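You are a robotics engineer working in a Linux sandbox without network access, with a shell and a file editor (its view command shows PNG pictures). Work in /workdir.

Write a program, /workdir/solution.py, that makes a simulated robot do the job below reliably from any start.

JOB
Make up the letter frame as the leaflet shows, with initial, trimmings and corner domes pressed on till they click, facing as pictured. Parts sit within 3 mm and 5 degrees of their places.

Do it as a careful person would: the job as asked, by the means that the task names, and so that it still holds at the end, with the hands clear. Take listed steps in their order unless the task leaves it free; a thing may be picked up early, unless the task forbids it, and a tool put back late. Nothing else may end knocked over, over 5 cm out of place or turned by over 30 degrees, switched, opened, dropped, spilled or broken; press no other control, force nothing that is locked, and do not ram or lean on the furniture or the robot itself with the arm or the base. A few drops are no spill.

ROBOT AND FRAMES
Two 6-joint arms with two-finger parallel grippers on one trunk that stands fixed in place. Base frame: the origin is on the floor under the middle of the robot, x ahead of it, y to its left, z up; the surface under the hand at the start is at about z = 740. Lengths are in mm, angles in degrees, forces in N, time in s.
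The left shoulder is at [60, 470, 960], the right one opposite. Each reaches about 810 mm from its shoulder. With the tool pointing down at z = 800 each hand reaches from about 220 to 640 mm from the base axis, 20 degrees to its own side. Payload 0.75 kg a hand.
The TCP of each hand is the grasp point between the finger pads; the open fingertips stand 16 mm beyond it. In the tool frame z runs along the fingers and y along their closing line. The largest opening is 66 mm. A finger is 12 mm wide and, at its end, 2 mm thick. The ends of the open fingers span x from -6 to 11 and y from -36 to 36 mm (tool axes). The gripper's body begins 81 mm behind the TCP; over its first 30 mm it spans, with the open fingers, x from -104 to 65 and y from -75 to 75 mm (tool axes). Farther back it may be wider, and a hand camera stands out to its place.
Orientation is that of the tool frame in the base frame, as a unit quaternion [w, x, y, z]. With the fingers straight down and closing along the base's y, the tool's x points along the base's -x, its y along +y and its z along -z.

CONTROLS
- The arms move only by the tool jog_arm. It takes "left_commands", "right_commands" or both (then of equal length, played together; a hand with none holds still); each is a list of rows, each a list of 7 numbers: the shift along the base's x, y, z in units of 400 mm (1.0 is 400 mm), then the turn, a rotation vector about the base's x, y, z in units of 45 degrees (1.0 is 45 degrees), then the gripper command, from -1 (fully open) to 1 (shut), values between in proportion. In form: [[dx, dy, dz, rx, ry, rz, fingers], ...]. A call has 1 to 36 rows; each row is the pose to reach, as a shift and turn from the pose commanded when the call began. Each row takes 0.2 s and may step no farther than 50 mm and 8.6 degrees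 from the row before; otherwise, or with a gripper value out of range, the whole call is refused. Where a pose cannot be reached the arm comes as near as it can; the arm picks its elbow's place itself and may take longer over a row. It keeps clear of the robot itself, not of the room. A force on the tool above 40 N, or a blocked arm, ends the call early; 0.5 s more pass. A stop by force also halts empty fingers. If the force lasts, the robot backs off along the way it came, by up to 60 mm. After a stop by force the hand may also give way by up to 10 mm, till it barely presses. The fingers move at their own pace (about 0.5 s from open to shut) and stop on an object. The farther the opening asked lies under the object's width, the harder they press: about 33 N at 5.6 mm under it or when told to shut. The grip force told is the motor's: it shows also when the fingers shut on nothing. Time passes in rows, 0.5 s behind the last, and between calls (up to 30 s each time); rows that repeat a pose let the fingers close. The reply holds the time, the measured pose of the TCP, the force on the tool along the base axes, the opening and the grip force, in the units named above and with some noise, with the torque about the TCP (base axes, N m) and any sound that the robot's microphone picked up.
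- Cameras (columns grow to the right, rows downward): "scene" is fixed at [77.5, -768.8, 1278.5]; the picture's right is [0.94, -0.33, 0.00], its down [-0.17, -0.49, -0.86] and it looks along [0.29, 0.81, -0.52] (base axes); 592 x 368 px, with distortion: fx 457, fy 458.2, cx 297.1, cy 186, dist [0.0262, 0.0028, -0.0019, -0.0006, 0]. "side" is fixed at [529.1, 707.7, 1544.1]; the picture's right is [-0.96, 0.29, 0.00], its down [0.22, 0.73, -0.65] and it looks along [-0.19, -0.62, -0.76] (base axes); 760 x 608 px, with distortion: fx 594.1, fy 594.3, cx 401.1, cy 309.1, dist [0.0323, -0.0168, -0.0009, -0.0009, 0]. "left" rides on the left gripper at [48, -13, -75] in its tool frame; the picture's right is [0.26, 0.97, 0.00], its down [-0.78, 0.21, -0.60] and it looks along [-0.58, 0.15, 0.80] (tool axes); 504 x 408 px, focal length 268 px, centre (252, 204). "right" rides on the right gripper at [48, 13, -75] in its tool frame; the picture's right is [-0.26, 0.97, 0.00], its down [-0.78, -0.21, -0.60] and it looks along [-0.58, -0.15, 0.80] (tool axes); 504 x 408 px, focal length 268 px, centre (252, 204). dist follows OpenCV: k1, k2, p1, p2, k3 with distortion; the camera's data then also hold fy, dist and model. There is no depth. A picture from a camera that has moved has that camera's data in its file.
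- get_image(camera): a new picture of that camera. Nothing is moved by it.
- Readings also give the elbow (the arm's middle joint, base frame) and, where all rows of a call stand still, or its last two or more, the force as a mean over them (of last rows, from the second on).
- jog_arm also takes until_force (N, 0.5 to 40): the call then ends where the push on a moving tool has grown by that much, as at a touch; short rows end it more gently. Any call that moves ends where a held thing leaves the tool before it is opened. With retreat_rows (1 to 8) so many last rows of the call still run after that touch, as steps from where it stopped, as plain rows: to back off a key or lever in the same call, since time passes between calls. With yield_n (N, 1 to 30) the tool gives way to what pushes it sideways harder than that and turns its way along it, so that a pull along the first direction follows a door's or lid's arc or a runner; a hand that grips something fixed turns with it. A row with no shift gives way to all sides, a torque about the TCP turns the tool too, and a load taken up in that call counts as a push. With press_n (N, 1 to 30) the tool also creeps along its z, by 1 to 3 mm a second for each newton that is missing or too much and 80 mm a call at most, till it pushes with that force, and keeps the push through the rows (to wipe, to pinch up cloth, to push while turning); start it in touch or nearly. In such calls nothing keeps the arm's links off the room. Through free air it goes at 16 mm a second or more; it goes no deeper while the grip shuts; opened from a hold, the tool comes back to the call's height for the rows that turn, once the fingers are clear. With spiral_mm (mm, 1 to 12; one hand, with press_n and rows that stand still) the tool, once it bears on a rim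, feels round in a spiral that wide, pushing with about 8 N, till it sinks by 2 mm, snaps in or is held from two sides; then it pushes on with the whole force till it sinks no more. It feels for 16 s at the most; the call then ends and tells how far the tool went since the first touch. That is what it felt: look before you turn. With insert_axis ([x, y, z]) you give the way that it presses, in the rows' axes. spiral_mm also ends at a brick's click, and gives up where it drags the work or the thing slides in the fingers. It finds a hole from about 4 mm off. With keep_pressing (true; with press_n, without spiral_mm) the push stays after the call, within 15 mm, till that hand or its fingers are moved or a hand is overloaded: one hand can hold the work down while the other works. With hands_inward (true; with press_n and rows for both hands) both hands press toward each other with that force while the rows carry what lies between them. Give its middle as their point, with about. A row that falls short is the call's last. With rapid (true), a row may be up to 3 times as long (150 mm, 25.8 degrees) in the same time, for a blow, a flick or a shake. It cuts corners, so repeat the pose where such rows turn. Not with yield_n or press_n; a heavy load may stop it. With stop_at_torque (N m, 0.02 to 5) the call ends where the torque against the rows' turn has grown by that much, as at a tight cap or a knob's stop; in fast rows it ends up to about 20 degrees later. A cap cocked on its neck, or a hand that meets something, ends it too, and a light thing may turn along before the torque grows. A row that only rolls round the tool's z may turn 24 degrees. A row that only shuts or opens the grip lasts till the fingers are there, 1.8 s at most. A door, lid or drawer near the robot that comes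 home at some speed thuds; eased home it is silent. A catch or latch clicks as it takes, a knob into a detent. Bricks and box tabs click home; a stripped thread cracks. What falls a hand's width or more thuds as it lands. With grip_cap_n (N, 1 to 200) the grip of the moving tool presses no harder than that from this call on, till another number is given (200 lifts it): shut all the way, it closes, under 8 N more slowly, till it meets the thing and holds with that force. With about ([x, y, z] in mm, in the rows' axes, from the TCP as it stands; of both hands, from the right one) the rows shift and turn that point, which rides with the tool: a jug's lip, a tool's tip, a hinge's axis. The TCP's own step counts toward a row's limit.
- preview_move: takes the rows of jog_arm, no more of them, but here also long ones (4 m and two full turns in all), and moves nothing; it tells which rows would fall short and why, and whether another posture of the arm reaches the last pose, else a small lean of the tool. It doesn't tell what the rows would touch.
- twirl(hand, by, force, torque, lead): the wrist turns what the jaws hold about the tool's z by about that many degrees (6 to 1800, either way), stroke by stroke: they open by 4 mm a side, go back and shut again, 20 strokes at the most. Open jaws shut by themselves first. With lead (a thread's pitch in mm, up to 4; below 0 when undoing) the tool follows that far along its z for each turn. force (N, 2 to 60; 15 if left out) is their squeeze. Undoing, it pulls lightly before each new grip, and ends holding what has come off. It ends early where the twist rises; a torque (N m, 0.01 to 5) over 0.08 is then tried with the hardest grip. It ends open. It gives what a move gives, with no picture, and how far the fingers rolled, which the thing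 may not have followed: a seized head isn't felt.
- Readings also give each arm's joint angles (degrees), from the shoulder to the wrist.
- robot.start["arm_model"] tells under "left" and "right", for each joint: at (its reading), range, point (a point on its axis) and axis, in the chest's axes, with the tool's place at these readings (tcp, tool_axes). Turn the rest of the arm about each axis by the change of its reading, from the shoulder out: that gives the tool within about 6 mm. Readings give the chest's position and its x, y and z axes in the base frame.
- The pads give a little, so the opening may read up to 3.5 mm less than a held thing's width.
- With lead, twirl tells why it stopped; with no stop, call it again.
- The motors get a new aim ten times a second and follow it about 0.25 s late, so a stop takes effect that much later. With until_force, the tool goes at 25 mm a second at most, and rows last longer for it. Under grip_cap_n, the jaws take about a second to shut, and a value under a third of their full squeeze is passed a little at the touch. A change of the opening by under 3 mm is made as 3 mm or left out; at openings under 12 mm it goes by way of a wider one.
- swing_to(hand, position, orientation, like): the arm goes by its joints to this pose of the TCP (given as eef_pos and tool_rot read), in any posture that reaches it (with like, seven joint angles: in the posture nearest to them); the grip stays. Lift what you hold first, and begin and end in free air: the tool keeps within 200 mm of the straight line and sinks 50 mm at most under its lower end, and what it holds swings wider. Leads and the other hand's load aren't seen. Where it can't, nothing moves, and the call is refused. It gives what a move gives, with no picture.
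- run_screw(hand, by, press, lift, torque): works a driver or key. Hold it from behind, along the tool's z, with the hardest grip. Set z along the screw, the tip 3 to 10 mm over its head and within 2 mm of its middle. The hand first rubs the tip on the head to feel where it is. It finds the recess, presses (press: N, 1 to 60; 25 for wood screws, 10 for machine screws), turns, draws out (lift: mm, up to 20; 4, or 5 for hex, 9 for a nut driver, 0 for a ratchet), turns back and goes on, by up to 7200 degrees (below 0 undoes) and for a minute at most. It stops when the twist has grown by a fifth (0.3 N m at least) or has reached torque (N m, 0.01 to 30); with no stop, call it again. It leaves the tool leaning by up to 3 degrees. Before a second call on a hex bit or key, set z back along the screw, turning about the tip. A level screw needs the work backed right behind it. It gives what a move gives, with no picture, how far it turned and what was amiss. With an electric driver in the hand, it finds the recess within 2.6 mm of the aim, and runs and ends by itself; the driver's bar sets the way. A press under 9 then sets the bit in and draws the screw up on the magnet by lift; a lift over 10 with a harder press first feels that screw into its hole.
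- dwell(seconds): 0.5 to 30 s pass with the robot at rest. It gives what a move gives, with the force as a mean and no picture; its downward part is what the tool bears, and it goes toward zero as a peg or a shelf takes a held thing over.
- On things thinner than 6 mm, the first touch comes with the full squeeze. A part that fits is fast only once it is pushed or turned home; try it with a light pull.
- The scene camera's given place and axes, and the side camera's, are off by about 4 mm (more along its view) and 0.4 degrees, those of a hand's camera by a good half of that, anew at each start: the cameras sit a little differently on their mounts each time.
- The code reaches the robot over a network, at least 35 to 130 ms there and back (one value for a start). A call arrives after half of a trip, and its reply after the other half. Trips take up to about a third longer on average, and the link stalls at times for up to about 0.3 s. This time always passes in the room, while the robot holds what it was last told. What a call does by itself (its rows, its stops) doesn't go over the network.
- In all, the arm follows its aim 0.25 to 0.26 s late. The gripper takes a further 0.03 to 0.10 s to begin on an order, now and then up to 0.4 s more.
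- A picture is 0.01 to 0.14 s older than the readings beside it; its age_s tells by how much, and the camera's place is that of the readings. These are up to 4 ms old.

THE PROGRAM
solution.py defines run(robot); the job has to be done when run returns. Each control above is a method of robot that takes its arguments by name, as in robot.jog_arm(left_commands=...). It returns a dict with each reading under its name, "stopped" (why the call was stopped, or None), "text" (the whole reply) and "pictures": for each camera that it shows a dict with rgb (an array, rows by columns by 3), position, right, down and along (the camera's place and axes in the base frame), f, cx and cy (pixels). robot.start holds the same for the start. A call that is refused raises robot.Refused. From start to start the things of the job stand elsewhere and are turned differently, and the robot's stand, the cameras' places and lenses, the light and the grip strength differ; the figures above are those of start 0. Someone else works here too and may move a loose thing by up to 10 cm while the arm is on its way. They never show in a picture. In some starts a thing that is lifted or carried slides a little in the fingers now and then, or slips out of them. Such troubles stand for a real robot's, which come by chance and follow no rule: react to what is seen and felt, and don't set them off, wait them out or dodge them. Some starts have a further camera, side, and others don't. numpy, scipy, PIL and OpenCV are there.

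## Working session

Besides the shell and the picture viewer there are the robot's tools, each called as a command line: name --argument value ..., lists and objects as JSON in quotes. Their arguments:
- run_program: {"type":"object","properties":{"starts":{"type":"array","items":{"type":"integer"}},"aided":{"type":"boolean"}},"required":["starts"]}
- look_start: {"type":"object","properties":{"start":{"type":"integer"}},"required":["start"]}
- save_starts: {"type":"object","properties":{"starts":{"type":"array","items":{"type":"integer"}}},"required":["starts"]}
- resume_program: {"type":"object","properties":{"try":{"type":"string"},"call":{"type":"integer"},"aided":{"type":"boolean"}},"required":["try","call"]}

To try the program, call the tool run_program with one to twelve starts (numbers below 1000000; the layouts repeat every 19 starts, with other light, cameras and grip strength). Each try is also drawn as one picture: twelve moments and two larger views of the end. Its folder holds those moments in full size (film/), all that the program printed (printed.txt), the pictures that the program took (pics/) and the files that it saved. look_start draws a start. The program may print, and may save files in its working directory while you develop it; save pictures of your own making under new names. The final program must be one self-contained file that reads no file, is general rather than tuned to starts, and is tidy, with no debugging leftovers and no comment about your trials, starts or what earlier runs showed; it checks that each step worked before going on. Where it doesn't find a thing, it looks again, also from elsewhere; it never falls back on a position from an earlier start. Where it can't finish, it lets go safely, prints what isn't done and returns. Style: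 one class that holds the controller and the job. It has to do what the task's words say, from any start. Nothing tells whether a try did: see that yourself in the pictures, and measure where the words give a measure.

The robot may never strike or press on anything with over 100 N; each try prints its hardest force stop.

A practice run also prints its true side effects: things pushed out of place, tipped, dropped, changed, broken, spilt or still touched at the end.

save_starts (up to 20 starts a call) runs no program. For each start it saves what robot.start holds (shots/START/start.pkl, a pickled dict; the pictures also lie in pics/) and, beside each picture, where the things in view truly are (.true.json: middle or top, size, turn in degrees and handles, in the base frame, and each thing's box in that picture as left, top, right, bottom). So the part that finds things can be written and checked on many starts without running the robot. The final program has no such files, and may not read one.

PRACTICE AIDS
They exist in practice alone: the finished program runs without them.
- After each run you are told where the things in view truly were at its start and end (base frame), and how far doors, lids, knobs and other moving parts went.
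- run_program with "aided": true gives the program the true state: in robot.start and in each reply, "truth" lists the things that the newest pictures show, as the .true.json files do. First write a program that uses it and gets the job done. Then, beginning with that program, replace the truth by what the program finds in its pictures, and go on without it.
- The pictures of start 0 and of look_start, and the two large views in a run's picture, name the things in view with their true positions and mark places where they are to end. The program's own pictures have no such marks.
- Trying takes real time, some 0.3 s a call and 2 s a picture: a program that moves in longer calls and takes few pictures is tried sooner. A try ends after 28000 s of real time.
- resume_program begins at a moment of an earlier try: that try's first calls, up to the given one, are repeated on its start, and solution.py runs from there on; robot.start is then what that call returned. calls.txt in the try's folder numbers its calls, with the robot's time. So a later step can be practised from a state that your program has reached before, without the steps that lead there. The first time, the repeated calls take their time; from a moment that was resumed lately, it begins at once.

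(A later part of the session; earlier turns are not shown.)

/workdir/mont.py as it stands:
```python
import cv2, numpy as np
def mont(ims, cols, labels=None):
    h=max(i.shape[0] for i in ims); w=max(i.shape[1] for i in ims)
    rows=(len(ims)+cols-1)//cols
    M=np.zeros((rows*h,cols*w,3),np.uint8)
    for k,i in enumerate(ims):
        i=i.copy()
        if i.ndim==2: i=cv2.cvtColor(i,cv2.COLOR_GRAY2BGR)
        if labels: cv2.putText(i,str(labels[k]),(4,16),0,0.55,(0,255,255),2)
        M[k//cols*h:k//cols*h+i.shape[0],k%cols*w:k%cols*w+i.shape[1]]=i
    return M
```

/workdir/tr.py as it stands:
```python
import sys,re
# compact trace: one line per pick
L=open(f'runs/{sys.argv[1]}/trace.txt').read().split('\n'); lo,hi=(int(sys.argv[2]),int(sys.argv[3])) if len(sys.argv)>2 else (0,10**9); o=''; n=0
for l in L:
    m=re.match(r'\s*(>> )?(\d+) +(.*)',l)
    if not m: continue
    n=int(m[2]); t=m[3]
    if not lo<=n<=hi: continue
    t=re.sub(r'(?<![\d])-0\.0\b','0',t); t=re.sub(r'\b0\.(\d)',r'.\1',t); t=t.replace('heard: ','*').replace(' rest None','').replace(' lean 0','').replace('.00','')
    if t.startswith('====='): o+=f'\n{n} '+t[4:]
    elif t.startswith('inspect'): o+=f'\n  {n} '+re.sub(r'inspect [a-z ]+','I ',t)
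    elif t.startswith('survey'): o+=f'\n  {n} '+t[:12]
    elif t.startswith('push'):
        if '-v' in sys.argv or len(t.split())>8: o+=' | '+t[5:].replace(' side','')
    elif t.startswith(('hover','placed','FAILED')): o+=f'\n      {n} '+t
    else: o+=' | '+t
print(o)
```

```bash
cd /workdir && echo == 44 && python3 tr.py 025_start44 0 330 && echo == 43 && grep -n "=====" runs/025_start43/trace.txt | tail -5
```

```text
== 44
 | left 12 rms .26 [2.1 -1.3 1.1 -3.6 -.4 1.0 0 -1.4 2.4 -.3 -1.5 .0] [1.5 2.8 -.3 .0 -.3 -.2] | right 12 rms .25 [-.3 -.3 .4 .0 -1.5 .9 .0 .4 -.9 -.8 .1 0] [.2 1.8 6.2 0 -.1 .1] | board [440.6 68.3 748.0] -89.96
  141 survey True 
141 = card [.0 18.0] cpu 26
  144 I .88 .85 [242.1 142.9 740.0] 8.59 [.1 .9] | askew .85 [242.3 142.8 749.0] .63 -1.48
  152 I .87 .92 [242.4 142.9 750.0] 8.51 [.2 .1]
  152 I .89 .87 [242.1 142.7 750.0] 8.60 [-.1 -.1] | truth () | plan left .06 tilt 5 rest (lean  False) | above left .85 [-.7 .1] .03 | rise 11.67
  170 I .90 .83 [241.1 142.5 750.0] 8.80 [-1.3 -.3] | askew .79 [241.3 142.5 749.3] .47 -.93
  177 I .87 .82 [241.0 142.0 750.0] 8.74 [-.1 -.5]
  177 I .90 .86 [241.2 142.9 750.0] 8.91 [.0 .3] | truth () | plan left 1.28 tilt 5 rest (lean  False) | above left .73 [.2 .2] -.30 | rise 12.75
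  222 survey True 
  226 I .88 .87 [242.3 142.9 750.0] 8.69 [.3 .9] | askew .84 [242.4 143.0 748.9] .45 -1.40
  233 I .88 .93 [242.4 143.0 750.0] 8.48 [.1 .1]
  233 I .87 .83 [242.7 142.8 750.0] 8.30 [.4 -.1] | truth () | plan left 1.80 tilt 10 rest (lean  False) | above left .87 [-.8 .1] -.01 | rise 14.01
  251 I .90 .81 [241.2 142.6 750.0] 8.70 [-1.2 -.3] | askew .81 [241.2 142.6 749.4] .55 -.89
  258 I .87 .81 [241.0 142.2 750.0] 8.59 [-.2 -.4]
  258 I .90 .86 [241.2 142.9 750.0] 8.86 [.0 .3] | truth () | plan left 1.81 tilt 25 rest (lean  False) | above left .85 [.5 .2] -.41 | -2.0/2 -4.6/2 -7.0/2 -7.1/2 -7.1/0 [-.3 2.9] | rise 13.34
  301 survey True 
  305 I .88 .87 [242.7 142.8 750.0] 8.58 [.7 .8] | askew .83 [242.5 142.8 748.9] .51 -1.54
  312 I .88 .92 [242.3 142.9 750.0] 8.48 [-.4 .1]
  312 I .87 .83 [242.6 142.8 750.0] 8.25 [0 0] | truth () | plan left 3.66 tilt 10 rest (lean  False) | above left .82 [-.8 .5] -.05 | rise 13.55
  330 I .90 .81 [241.3 142.5 750.0] 8.69 [-1.0 -.4]
== 43
316:1489 ===== short moulding [104.0 0.0] cpu 101
350:1626 ===== corner dome [-104.0 79.0] cpu 112
365:1676 ===== corner dome [104.0 79.0] cpu 115
384:1773 ===== corner dome [-104.0 -79.0] cpu 116
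404:1854 ===== corner dome [104.0 -79.0] cpu 118
```

```bash
cd /workdir && cat dv.py; for s in 43 42 53 68; do echo == $s; grep -E "=====|FAILED|STOP" runs/025_start$s/trace.txt | awk '{printf "%s %s%s%s | ",$1,substr($2,1,1),substr($3,1,3),substr($4,1,3)}'; echo; done
```

```text
from lib import *
import pickle,sys,glob,time,os
from mont import mont
np.set_printoptions(precision=2,suppress=True,linewidth=220)
def load(r):
    D=pickle.load(open(f'runs/{r}/log.pkl','rb')); D['run']=r
    F=sorted([f for f in glob.glob(f'runs/{r}/pics/*.png') if f.endswith(('left.png','right.png')) and '/000_' not in f],key=lambda f:int(os.path.basename(f).split('_')[0]))
    if len(F)!=len(D['log']): print('pictures',len(F),'log',len(D['log']))
    for f,l in zip(F,D['log']): l['file']=f
    return D
def picture(D,l):
    return dict(rgb=cv2.imread(l['file'])[...,::-1],f=267.5,cx=252.,cy=204.)
def view(D,l):
    e=l.get('err',D['errors'][l['hand']]); h=l['hand']
    v=make_view(picture(D,l),camera_pose(h,l['q'],e),camera_mount(h,e),l['w']); v.tool=v.pose@inverse(camera_mount(h,e)); v.green=l.get('green',D.get('green',{}).get(h)); return v
def draw(v,shape,pose,size=130,zoom=3,at=None,label=None):
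    c=project(v,moved(pose,np.array([[0,0,6.]])))[0] if at is None else at
    M=np.array([[-zoom,0,size*zoom/2+zoom*c[0]],[0,-zoom,size*zoom/2+zoom*c[1]]]); im=np.uint8(cv2.warpAffine(255*(v.image[...,::-1]/255)**.8,M,(int(size*zoom),)*2,flags=cv2.INTER_CUBIC).clip(0,255))
    p,n=contour(v,shape,pose)
    for q in project(v,moved(pose,p))@M[:,:2].T+M[:,2]: cv2.circle(im,tuple(np.int32(q*8)),6,(255,0,255) if zoom<0 else (0,0,255),-1,cv2.LINE_AA,3)
    if label: cv2.putText(im,label,(3,14),0,.45,(0,255,255),1)
    return im
DATA=['013_start104','014_start107','014_start106','014_start100','014_start116']

def greens(D):
    D['green']={}; P=moved(D['board'],level_loop(list(product(range(-90,91,15),range(-70,71,14))),0))
    for h in HANDS:
        C=[]
        for l in D['log']:
            if l['tag']=='cal' and l['hand']==h:
                v=view(D,l); px=project(v,P); C.append(sample(v.image,px)[sample(v.clear,px)>0])
        D['green'][h]=np.median(np.vstack(C),0)

def recal(D):
    b=FrameMaker.__new__(FrameMaker); b.errors=dict(D['errors']); b.board=D['board']; b.sightings=list(D['sight']); b.fingertips={}
    for _ in range(2):
        for h in HANDS:
            V=[view(D,l) for l in D['log'] if l['hand']==h and l['tag'] in('cal','calibrate') and l['w']>65]
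            b.fingertips[h]=Record(pixels=fingertips_in(V,camera_mount(h,b.errors[h])),focal=267.5,centre=V[0].centre)
        b.adjust_calibration()
    D['old']=D['errors']; D['errors']=b.errors; D['board']=b.board
    for l in D['log']: l['old']=l.pop('err',None)
    return b
== 43
158 =car[0. | 218 =ini[0. | 442 =yelbea | 680 =whibea | 724 =blubea | 771 =larros | 843 =smaros | 888 =medros | 935 =smaros | 1038 =larros | 1141 =but[-6 | 1209 =leaspr | 1252 =lonmou | 1353 =lonmou | 1423 =shomou | 1489 =shomou | 1528 Sthelef | 1626 =cordom | 1676 Fnogri | 1676 =cordom | 1773 =cordom | 1854 =cordom | 
== 42
135 =car[0. | 197 =ini[0. | 282 =yelbea | 327 =whibea | 382 =blubea | 443 =larros | 754 Fthelar | 754 =smaros | 796 =medros | 853 =smaros | 938 =larros | 1057 =but[-6 | 1153 =leaspr | 1252 =lonmou | 1310 =lonmou | 1363 =shomou | 1417 =shomou | 1511 =cordom | 1629 =cordom | 1686 =cordom | 1780 =cordom | 
== 53
180 =car[0. | 251 =ini[0. | 349 =yelbea | 410 =whibea | 476 =blubea | 523 =larros | 577 =smaros | 624 =medros | 664 =smaros | 763 =larros | 855 =but[-6 | 963 =leaspr | 1050 =lonmou | 1170 Fnogri | 1170 =lonmou | 1181 Fnogri | 1181 =shomou | 1243 =shomou | 1681 =cordom | 1774 =cordom | 1935 =cordom | 1994 =cordom | 
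== 68
141 =car[0. | 250 =ini[0. | 322 =yelbea | 413 =whibea | 471 =blubea | 519 =larros | 597 =smaros | 680 =medros | 776 =smaros | 887 =larros | 985 =but[-6 | 1066 Sthelef | 1121 Fnogri | 1121 =leaspr | 1160 Stherig | 1388 Fthelea | 1388 =lonmou | 1452 =lonmou | 1503 =shomou | 1546 =shomou | 1666 Stherig | 2059 Fthesho | 
```

```bash
cd /workdir && for d in runs/025_*; do echo $d $(stat -c %y $d/pics/000_scene.png | cut -c12-19) $(stat -c %y $d/trace.txt | cut -c12-19) $(ls $d/pics/*.png | wc -l); done; echo; python3 tr.py 025_start43 1489 1680; python3 tr.py 025_start42 443 754
```

```text
runs/025_start41 00:00:00 07:43:37 266
runs/025_start42 00:00:00 07:45:08 291
runs/025_start43 00:00:00 07:45:00 293
runs/025_start44 00:00:00 07:46:37 299
runs/025_start45 00:00:00 07:42:13 232
runs/025_start46 00:00:00 07:37:46 211
runs/025_start50 00:00:00 07:53:52 438
runs/025_start53 00:00:00 07:49:07 286
runs/025_start58 00:00:00 07:46:40 253
runs/025_start68 00:00:00 07:50:45 324
runs/025_start70 00:00:00 07:48:29 345
runs/025_start75 00:00:00 07:49:59 293

 | bedded .71 [.3 .2 -.4 .3 .3 -.6] .24
1489 = short moulding [104.0 .0] cpu 101
  1493 I .80 .78 [669.6 291.6 740.0] 165.50 [3.6 -.4] | plan left 4.89 tilt 20 rest ([340.3 -61.6 740.0] 120.50) | above left .69 [.3 -.5] .15 | rise .31 | shut 20.80 .48 [1.0 .3] -.07 | stopped in row 5 (left hand): the held thing left the tool; the commanded pose is now the measured one | STOP the left arm was stopped: stopped in row 5 (left hand): the held thing left the tool; the commanded pose is now the measured one
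  1535 I .61 .52 [579.0 311.3 740.0] 161.54 [11.3 16.9]
  1538 I .68 .62 [597.7 304.8 740.0] 161.54 [18.6 -6.5] | askew .35 [597.7 305.7 739.8] .89 -.35
  1547 I .83 .74 [619.2 298.9 740.0] 161.63 [21.6 -5.9]
  1547 I .78 .69 [619.1 298.8 740.0] 161.48 [21.5 -6.0] | truth (([616.0 -80.0 754.0] -90 0) ([538.0 24.0 754.0]  0) ([458.0 -80.0 754.0] -90 0)) | plan left 4.53 tilt 15 rest ([340.3 -61.6 740.0] 120.50) | above left .68 [.8 -.3] -.07 | rise .18 | shut 20.80 .46 [3.1 .7] -.20
      1575 hover .54 [-.1 0] -.01 .11 20.80 | down -1.85
  1588 I .82 .71 [339.4 -61.4 740.0] 120.57 [-.9 .2] | plan right .27 tilt 10 rest (lean  False) | above right .58 [-1.6 1.9] -.10 | rise 1.70 | shut 20.80 .54 [.3 -.3] -.17
      1611 hover .42 [.2 -.9] -1.56 -.89 20.80 | at [1.1 .2 1.5] | set 0 0 1.22 11 | bedded .63 [.3 .4 -1.1 .3 .1 .0] 1.55
1626 = corner dome [-104.0 79.0] cpu 112
  1629 I .40 .90 [403.1 -352.7 744.0] -.45 [1.1 1.3] | plan right 7.02 tilt  rest ([390.0 -31.2 740.0] 30.50) | above right .76 [-.9 -.2]  | rise -1.24 | shut 14.80 .63 [3.2 -1.1] 
      1656 hover .51 [-.2 -7.9] -1.19  14.80 | down -5.92
  1668 I .41 .91 [391.7 -32.0 740.0] 6.08 [1.6 -.9] | askew .73 [391.8 -32.2 750.2] 178.38 -2.77 | truth () | plan right 209.16 tilt 95 rest ([340.3 -61.6 740.0] -149.50)
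      1676 FAILED no grip brings the corner dome to its place
1676 = corner dome [104.0 79.0] cpu 115
  1679 I .39 .92 [556.1 -422.0 744.0] 9.77 [2.1 0] | plan right .50 tilt 20 rest (lean  False)

      443 placed .89 [-1.0 1.3 .0] 
443 = large rose [67.0 43.0] cpu 36
  446 I .56 .89 [482.3 -219.6 744.0] -76.24 [2.3 .4] | plan right 2.68 tilt 40 rest (lean  False) | above right .46 [-1.3 -.9] -1.85 | rise -1.67 | shut 27.20 .58 [2.7 -.3] .20
      474 hover .56 [-.1 -.1] .28 .16 27.20 | at [.6 .6 -1.8] | set 0 0 4.34 4
      493 hover .53 [0 0] -.60 -.39 27.20 | at [1.1 .3 -2.1] | set 1.70 0 4.38 4
      507 hover .53 [-.1 -.1] -.07 -.26 27.20 | at [-1.8 1.2 -1.9] | -.5/7 -.8/9 -1.3/14 -1.4/14 -7.4/15 -4.9/1 [2.0 .3] | set -1.70 0 -2.30 4 | unsure .34 [-2.7 1.1 0] -6.33 | unsure .41 [-.8 1.7 .0] -169.76 | unsure .37 [3.2 6.0 .0] -75.97
  531 I .73 .45 [577.4 -7.9 747.7] -79.17 [1.8 -2.8] | askew .44 [578.2 -3.8 752.8] 41.37 .18
  538 I .49 .43 [603.5 -14.2 747.7] -167.13 [26.1 -6.3]
  538 I .42 .48 [572.6 -1.0 747.7] 53.97 [-4.7 6.9] | truth (([579.0 .0 762.0] -85 29))
  565 survey True 
  568 I .24 .34 [601.6 -340.8 740.0] -7.76 [1.6 -2.8] | askew .30 [599.8 -337.3 736.7] 21.82 -6.05
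  576 I .26 .32 [601.3 -336.5 740.0] -100.49 [-.2 4.3]
  576 I .21 .29 [601.6 -353.4 740.0] -29.78 [.1 -12.6] | truth (([579.0 .0 762.0] -85 29))
  602 survey False
  606 I .68 .42 [577.4 -8.0 747.7] -173.02 [-6.6 4.0] | askew .36 [585.0 -15.7 760.7] 93.17 -5.48
  613 I .49 .45 [601.4 -13.1 747.7] 133.96 [24.0 -5.1]
  613 I .42 .44 [576.3 13.3 747.7] 53.78 [-1.1 21.2] | truth (([579.0 .0 762.0] -85 29))
  641 survey True 
  644 I .68 .48 [578.5 -7.5 747.7] -170.63 [-5.5 4.5] | askew .35 [580.7 -19.1 759.8] 93.52 -4.45
  651 I .48 .39 [595.6 -18.9 747.7] 175.48 [17.1 -11.4]
  651 I .44 .47 [578.0 -3.6 747.7] -162.52 [-.5 3.9] | truth (([579.0 .0 762.0] -85 29))
  678 survey True 
  681 I .25 .32 [315.1 -168.8 740.0] 175.46 [3.1 1.2] | askew .25 [325.2 -175.5 744.3] 55.58 -2.28
  689 I .23 .28 [424.6 -149.9 740.0] 74.93 [109.6 18.9]
  689 I .20 .29 [305.9 -164.6 740.0] -169.61 [-9.2 4.2] | truth (([579.0 .0 762.0] -85 29))
  716 survey False
  719 I .26 .20 [546.4 -112.5 740.0] -113.23 [.4 1.5] | askew .25 [551.0 -121.8 741.2] 51.10 -4.85
  727 I .26 .30 [541.9 -110.4 740.0] -148.40 [-4.5 2.1]
  727 I .30 .34 [544.8 -121.6 740.0] 88.91 [-1.6 -9.1] | truth (([579.0 .0 762.0] -85 29))
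  754 survey True 
      754 FAILED the large rose would not go on
754 = small rose [50.0 8.0] cpu 84
```

```bash
cd /workdir && python3 tr.py 025_start53 1050 1681
```

```text
      1050 placed .72 [.3 .8 .0] .25
1050 = long moulding [.0 79.0] cpu 64
  1054 I .75 .80 [527.3 190.3 740.0] 12.92 [3.3 .3] | plan left 15.56 tilt  rest ([334.4 -6.8 740.0] -134.30) | above left .79 [-1.2 .4] -.45 | rise 1.69 | shut 20.90 .49 [.3 -.2] .07
      1083 hover .46 [.0 0] -.01 .06 20.90 | down -1.25
  1100 I .63 .59 [348.6 7.3 740.0] 44.95 [14.2 14.1]
  1103 I .65 .54 [363.5 22.2 740.0] 44.79 [14.9 15.0]
  1106 I .65 .53 [364.7 23.7 740.0] 44.89 [1.3 1.5] | askew .41 [366.1 21.5 730.0] 5.85 -17.68
  1113 I .52 .54 [365.9 30.4 740.0] 43.26 [1.2 6.7]
  1113 I .62 .55 [365.7 24.1 740.0] 44.91 [1.0 .3] | plan left 13.82 tilt 35 rest (lean 8 False) | above left .51 [.0 1.6] -.71 | rise .99 | shut 20.90 .59 [1.1 .2] .13
      1137 hover .45 [.1 .0] -.01 -.01 20.90 | at [.6 -1.1 -2.1] | set 0 0 .86 11 | bedded .37 [-.6 3.5 .3 .0 4.8 15.5] 5.49
  1162 I .69 .44 [623.0 15.9 740.0] 96.28 [14.6 -9.2] | askew .42 [613.6 18.6 745.7] 7.32 -8.92
  1170 I .77 .57 [612.6 2.4 748.0] 92.14 [-10.5 -13.5]
  1170 I .62 .34 [646.2 16.3 740.0] 107.91 [23.2 .4] | truth (([617.0 -21.0 767.0] -90 6)) | plan left 143.67 tilt 45 rest (lean 8 False)
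      1170 FAILED no grip brings the long moulding to its place
1170 = long moulding [.0 -79.0] cpu 79
  1173 I .78 .55 [625.0 -12.8 740.0] 96.08 [12.5 -15.3] | askew .43 [615.4 -10.1 747.8] 7.57 -7.41
  1181 I .81 .57 [614.3 -12.5 748.0] 92.61 [-10.7 .3]
  1181 I .50 .45 [642.8 -8.3 740.0] 102.66 [17.7 4.5] | truth (([617.0 -21.0 767.0] -90 6)) | plan left 152.50 tilt 55 rest (lean  False)
      1181 FAILED no grip brings the long moulding to its place
1181 = short moulding [-104.0 .0] cpu 84
  1184 I .70 .80 [459.8 264.1 740.0] 176.48 [1.8 .1] | plan left .14 tilt 10 rest (lean  False) | above left .66 [-.2 1.2] -.31 | rise .80 | shut 20.90 .58 [.7 -.5] .14
      1227 hover .54 [-.3 .2] -.09 .09 20.90 | at [.9 -.6 2.3] | set 0 0 .80 11 | bedded .76 [-.6 1.1 2.5 -.6 -.9 2.2] 1.21
1243 = short moulding [104.0 .0] cpu 86
  1246 I .80 .80 [621.5 386.4 740.0] 7.89 [3.5 .4] | plan left 5.10 tilt 5 rest ([334.4 -6.8 740.0] -14.30) | above left .71 [1.2 1.4] -.63 | rise 2.79 | shut 20.90 .50 [2.1 .1] .14
      1273 hover .60 [0 .0] .04 - 20.90 | down -1.77
  1287 I .53 .64 [356.4 -12.0 740.0] 166.01 [22.0 -5.2]
  1290 I .52 .59 [369.4 -15.6 740.0] 166.03 [13.0 -3.6] | plan right 1.06 tilt 25 rest (lean  False) | above right .38 [9.7 -2.4] -.96
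  1297 I .65 .56 [353.6 -11.5 740.0] 165.43 [-15.8 4.1] | askew .53 [354.6 -11.9 739.9] .73 -.25
  1305 I .64 .48 [366.3 -13.9 740.0] 165.36 [12.7 -2.4]
  1305 I .66 .48 [371.9 -16.8 740.0] 165.32 [18.3 -5.4] | truth (([617.0 -20.0 767.0] -89 6) ([538.0 125.0 754.0]  0)) | plan right 1.33 tilt 20 rest (lean  False) | above right .64 [.7 .0] .13 | rise 1.49 | shut 20.90 .63 [-.2 .3] -.10
      1342 hover .53 [-.1 -.1] -.19 .03 20.90 | at [.8 .9 3.3] | set 0 0 16.08 11
      1352 hover .55 [2.8 -4.1] -15.42 .06 20.90
      1355 hover .44 [1.5 -4.9] -15.74 -.27 20.90 | down 1.01
  1368 I .78 .70 [346.4 -57.3 740.0] 120.74 [11.7 -20.4]
  1371 I .81 .69 [346.2 -57.7 740.0] 120.78 [-.3 -.4] | askew .64 [346.4 -57.6 740.1] .41 -
  1379 I .82 .73 [346.7 -57.4 740.0] 120.78 [.5 .3]
  1379 I .81 .68 [347.0 -56.5 740.0] 121.09 [.8 1.2] | truth (([614.0 -18.0 767.0] -86 6) ([538.0 124.0 754.0]  0)) | plan right 1.51 tilt 20 rest (lean  False) | above right .62 [0 .2] -.02 | rise 1.15 | shut 20.90 .64 [-.4 -.1] -.50
      1405 hover .67 [.1 .0] .12 .09 20.90 | at [-.5 -.9 -1.6] | -2.6/7 -2.7/10 -2.7/12 -2.9/14 -2.8/6 [.2 -.4] | set 0 0 8.56 11
      1424 hover .74 [-.8 -1.5] 6.25 .47 20.90 | at [1.0 -.8 1.7] | -.1/8 -2.5/6 -5.0/7 -5.7/9 -5.9/12 -6.2/16 -6.0/4 [.7 -.7] | set 1.70 0 8.51 11
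      1437 hover .72 [-1.6 -3.2] 12.45 .51 20.90
      1440 hover .67 [-1.3 -3.6] 12.12 .51 20.90 | down .55
  1458 I .81 .75 [346.9 -57.2 740.0] 90.67 [.2 .2] | askew .66 [347.2 -57.0 740.5] .10 .37
  1466 I .79 .71 [347.0 -57.1 740.0] 90.58 [.2 .1]
  1466 I .80 .71 [347.4 -56.5 740.0] 90.73 [.5 .8] | truth (([625.0 -17.0 759.0] -85 90) ([538.0 124.0 754.0]  0)) | plan right 1.55 tilt 20 rest (lean  False) | above right .64 [.4 .8] .10 | rise 1.25 | shut 20.90 .65 [-.1 -.1] -.03
      1486 hover .62 [.1 .0] .11 -.02 20.90 | at [-1.9 -.7 2.2] | set 0 0 14.58 11
      1498 hover .65 [-.1 -.2] 1.53 .15 20.90 | at [-3.6 -1.4 2.1] | set -1.70 0 15.26 11
      1509 hover .66 [-.2 -.4] 2.26 .13 20.90 | at [-.3 -1.3 2.7] | -1.7/5 -2.6/5 -3.1/4 -6.1/7 -6.7/10 -7.0/15 -6.9/3 [-.3 -1.0] | set 1.70 0 8.64 11
      1522 hover .64 [-1.0 -1.9] 8.24 .09 20.90 | at [-1.2 1.1 1.8] | set -.50 1.70 14.31 11
      1544 hover .65 [-1.0 -2.4] 10.11 -.12 20.90
      1549 hover .58 [-1.1 -2.5] 9.52 .18 20.90 | down 1.15
  1564 I .82 .77 [346.2 -57.5 740.0] 90.85 [-.7 -.3] | plan right 2.49 tilt 40 rest (lean  False) | above right .54 [.8 1.6] -.11 | rise 1.40 | shut 20.90 .30 [2.3 -.3] .34
      1594 hover .61 [0 0] .03 .18 20.90 | at [1.5 .9 1.8] | set 0 0 14.52 11
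      1605 hover .60 [.1 -.3] -1.18 .48 20.90 | at [-.1 1.1 2.9] | -3.1/5 -6.9/5 -7.4/8 -7.8/14 -7.7/14 -7.2/2 [.6 .1] | set -1.70 0 8.17 11
      1618 hover .57 [1.1 -1.7] -6.85 .68 20.90 | at [3.1 1.7 3.2] | -1.1/7 -1.1/8 -1.2/10 -1.5/14 -1.2/3 [.7 .5] | set 1.70 0 14.69 11
      1629 hover .54 [.6 -1.8] -7.59 .45 20.90 | at [-.5 2.4 2.3] | set -.50 1.70 14.89 11
      1651 hover .53 [.6 -2.0] -8.48 .31 20.90 | at [-1.5 -1.2 .2] | -.3/6 -1.2/9 -1.4/10 -5.8/6 -10.3/7 -12.5/12 -12.5/2 [.5 .3] | set -.50 -1.70 .68 11 | bedded .76 [-.9 -.9 -.2 -.9 -.6 .4] 1.08
1681 = corner dome [-104.0 79.0] cpu 115
```

```bash
cd /workdir && python3 tr.py 025_start68 985 1700 | cut -c1-420; grep -B4 -A8 STOP runs/025_start58/trace.txt | cut -c1-200
```

```text
      985 placed .73 [-.6 -.6 0] -.10
985 = butterfly [-62.0 40.0] cpu 52
  990 I .33 .68 [665.4 -333.2 744.0] -122.80 [3.4 .8] | plan right 11.37 tilt 25 rest ([390.0 3.0 740.0] -90.41) | above right .56 [-.9 -.6] .45 | rise -1.20 | shut 25.20 .52 [1.3 -.5] 1.42
      1026 hover .59 [.0 .0] .27 .08 25.20 | down .39
  1049 I .29 .70 [390.5 2.1 740.0] -90.80 [.5 -.8] | plan left 6.43 tilt 45 rest (lean  False) | above left .53 [1.9 1.2] -.31 | rise 1.81 | stopped in row 4 (left hand): the held thing left the tool; the commanded pose is now the measured one | STOP the left arm was stopped: stopped in row 4 (left hand): the held thing left the tool; the commanded pose is now the measured one
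  1074 I .03 .02 [390.3 5.4 740.0] -50.68 [-.2 3.3] | askew .12 [389.2 3.0 753.2] 45.48 8
  1082 I .02 .03 [391.1 8.5 740.0] 57 [.8 3.1]
  1082 I .09 [397.9 10.4 740.0] -140.65 [7.6 5.0] | truth ()
  1110 survey True 
  1113 I .33 .40 [450.1 4.3 740.0] -73.77 [-1.9 .3] | askew .56 [444.3 2.1 745.6] 47.53 .22 | truth () | plan right 109.64 tilt 55 rest ([390.0 3.0 740.0] -.41)
      1121 FAILED no grip brings the butterfly to its place
1121 = leaf sprig [59.0 -50.0] cpu 73
  1125 I .55 .71 [660.4 -216.7 744.0] -37.65 [.4 3.3] | plan right 17.32 tilt 40 rest (lean  False) | above right .74 [-.1 -.5] -.22 | rise -.34 | shut 33.30 .71 [-1.0 -.8] - | stopped in row 3 (right hand): the held thing left the tool; the commanded pose is now the measured one | STOP the right arm was stopped: stopped in row 3 (right hand): the held thing left the tool; the commanded pose is now the measured one
  1167 I .11 .27 [559.9 -71.9 748.0] 47.91 [4.8 -16.4] | askew .33 [551.7 -68.5 759.6] 114.33 -5.21
  1175 I .11 .22 [576.6 -79.6 748.0] 96.36 [16.7 -7.7]
  1175 I .09 .40 [553.8 -74.3 748.0] 42.21 [-6.1 -2.4] | truth (([559.0 -74.0 764.0] 96 105))
  1201 survey False
  1205 I .14 .30 [554.5 -72.6 748.0] 46.75 [.8 1.6] | askew .35 [548.4 -72.8 751.7] 64.32 -14.08
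  1212 I .10 .41 [560.3 -82.3 748.0] 79.42 [5.7 -9.7]
  1212 I .12 .33 [553.3 -46.6 748.0] -16.20 [-1.2 26.0] | truth (([559.0 -74.0 764.0] 96 105))
  1238 survey False
  1241 I .12 .37 [562.2 -83.0 748.0] 92.74 [2.0 -.6] | askew .40 [560.5 -73.8 750.5] 51.92 -3.29
  1248 I .10 .34 [565.5 -87.1 748.0] 33.44 [3.3 -4.1]
  1248 I .17 .29 [548.7 -61.9 748.0] -9.29 [-13.5 21.1] | truth (([559.0 -74.0 764.0] 96 105))
  1274 survey False
  1278 I .12 .35 [561.7 -69.0 748.0] 58.83 [-.6 14.0] | askew .32 [561.1 -70.3 751.9] 11.20 2.46
  1285 I .09 .43 [567.9 -70.9 748.0] 70.35 [6.2 -1.9]
  1285 I .15 .32 [549.3 -51.5 748.0] -25.23 [-12.4 17.5] | truth (([559.0 -74.0 764.0] 96 105))
  1311 survey False
  1315 I .09 .35 [569.3 -69.1 748.0] -160.26 [1.4 1.8] | askew .35 [565.7 -59.0 758.9] 72.97 -1.19
  1322 I .12 .36 [581.0 -68.2 748.0] 130.43 [11.6 .9]
  1322 I .19 .26 [549.4 -68.1 748.0] 26.63 [-19.9 1.0] | truth (([559.0 -74.0 764.0] 96 105))
  1348 survey False
  1351 I .12 .38 [558.3 -72.0 748.0] 55.88 [-22.7 -3.8]
  1354 I .12 .28 [547.7 -72.2 748.0] 9.14 [-10.6 -.2] | askew .32 [543.3 -66.9 758.3] 54.86 -4.02
  1361 I .07 .40 [556.2 -75.9 748.0] 52.29 [8.6 -3.6]
  1361 I .06 .31 [550.8 -69.7 748.0] -86.52 [3.1 2.5] | truth (([559.0 -74.0 764.0] 96 105))
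  1388 survey False
      1388 FAILED the leaf sprig would not go on
1388 = long moulding [.0 79.0] cpu 137
  1393 I .77 .79 [594.5 170.5 740.0] 173.27 [6.5 -3.5] | plan left 47.33 tilt 35 rest (lean 24 True) | above left .50 [-.7 2.5] -.14 | rise .65 | shut 21.30 .65 [-.1 -.5] .14
      1414 hover .61 [0 -.1] .09 .21 21.30 | felt .56
      1434 hover .62 [.2 1.5] -.94 -.17 21.30 | at [.3 -.6 -.4] | set 0 0 14.36 9 | bedded .67 [-1.3 -1.1 -1.4 -1.3 -1.4 -1.4] .19
1452 = long moulding [.0 -79.0] cpu 141
  1456 I .77 .79 [555.0 310.3 740.0] 174.54 [5.0 -3.7] | plan left 1.87 tilt 20 rest (lean  False) | above left .55 [-2.4 1.6] - | rise -.11 | shut 20.80 .44 [.8 0] .01
      1482 hover .51 [-.6 .1] .93 .44 20.80 | at [-.2 .1 1.2] | -2.3/5 -2.4/8 -11.9/4 -19.8/5 -19.7/0 [-.1 1.0] | set 0 0 .42 9 | bedded .78 [-.7 -2.1 -3.9 -.7 -1.4 -1.8] .79
1503 = short moulding [-104.0 .0] cpu 143
  1508 I .76 .77 [480.6 232.3 740.0] -1.09 [.6 -1.7] | plan left 1.06 tilt 15 rest (lean  False) | above left .53 [-1.2 1.4] .01 | rise .66 | shut 20.80 .50 [.9 -.1] .53
      1531 hover .44 [-.1 .2] .13 .13 20.80 | at [.4 0 .9] | set 0 0 .79 9 | bedded .66 [1.2 -2.4 .5 1.2 -2.0 1.5] 1.26
1546 = short moulding [104.0 .0] cpu 145
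  1550 I .80 .79 [581.5 389.1 740.0] 174.25 [1.5 -.9] | plan left 6.02 tilt 5 rest ([390.0 3.0 740.0] 119.59) | above left .49 [-3.0 1.3] -.05 | rise -1.30 | shut 20.80 .61 [1.0 .0] .10
      1586 hover .41 [-.2 .2] -.02 .04 20.80 | down .93
  1601 I .81 .72 [391.6 1.6 740.0] 119.49 [1.5 -1.4] | plan right 1.95 tilt 20 rest (lean  False) | above right .64 [-.9 -.9] .30 | rise .67 | shut 20.80 .62 [.4 .5] .56
      1640 hover .63 [-.1 .1] .05 -.25 20.80 | at [1.5 1.7 3.2] | -2.2/6 -5.8/7 -8.1/8 -8.6/10 -8.6/13 -8.7/18 -8.5/7 [-.5 -1.8] | set 0 0 7.51 9
      1665 hover .60 [.4 10.1] -10.09 -.45 20.80 | stopped in row 21 (right hand): the held thing left the tool; the commanded pose is now the measured one | STOP the right arm was stopped: stopped in row 21 (right hand): the held thing left the tool; the commanded pose is now the measured one
  1674 I .33 .47 [571.3 -133.3 740.0] -2.40 [78.8 -124.6]
  1677 I .84 .80 [573.2 -133.4 740.0] -.53 [1.9 -.1] | askew .62 [571.4 -133.6 739.1] .36 -1.36
  1684 I .78 .60 [572.0 -136.0 740.0] -.90 [-1.2 -2.5]
  1684 I .78 .66 [574.7 -128.8 740.0] -.61 [1.5 4.6] | truth (([662.0 12.0 758.0] -93 2) ([588.0 120.0 755.0] -3 2) ([504.0 20.0 758.0] -93 2) ([572.0 -130.0 746.0] 180 180)) | plan right 2.82 tilt 40 rest (lean  False) | above right .50 [-11.9 -.1] .11
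1282    push -0.5/6 -0.6/1 side [0.6 0.7]
1282 rise 0.55
1293 shut 20.70 0.63 [0.4 0.2] 0.09
   >> 1295 stopped in row 4 (left hand): the held thing left the tool; the commanded pose is now the measured one
1295 STOP the left arm was stopped: stopped in row 4 (left hand): the held thing left the tool; the commanded pose is now the measured one
1303 inspect long moulding 0.78 0.80 [510.9 214.0 740.0] 1.00 [5.4 1.4]
1311 askew 0.69 [510.7 214.5 737.6] 0.43 -3.04
1311 inspect long moulding 0.81 0.80 [510.1 215.5 740.0] 0.95 [-0.8 1.5]
1311 inspect long moulding 0.74 0.73 [510.6 214.0 740.0] 0.68 [-0.3 -0.0]
1311 truth (([504.0 217.0 746.0] -178.00 0))
1311 plan left 3.12 tilt 25.00 rest (lean 0.00 False)
1314 above left 0.58 [-2.3 0.4] -0.10
1324    push -0.0/9 0.3/3 side [0.5 -0.1]
```

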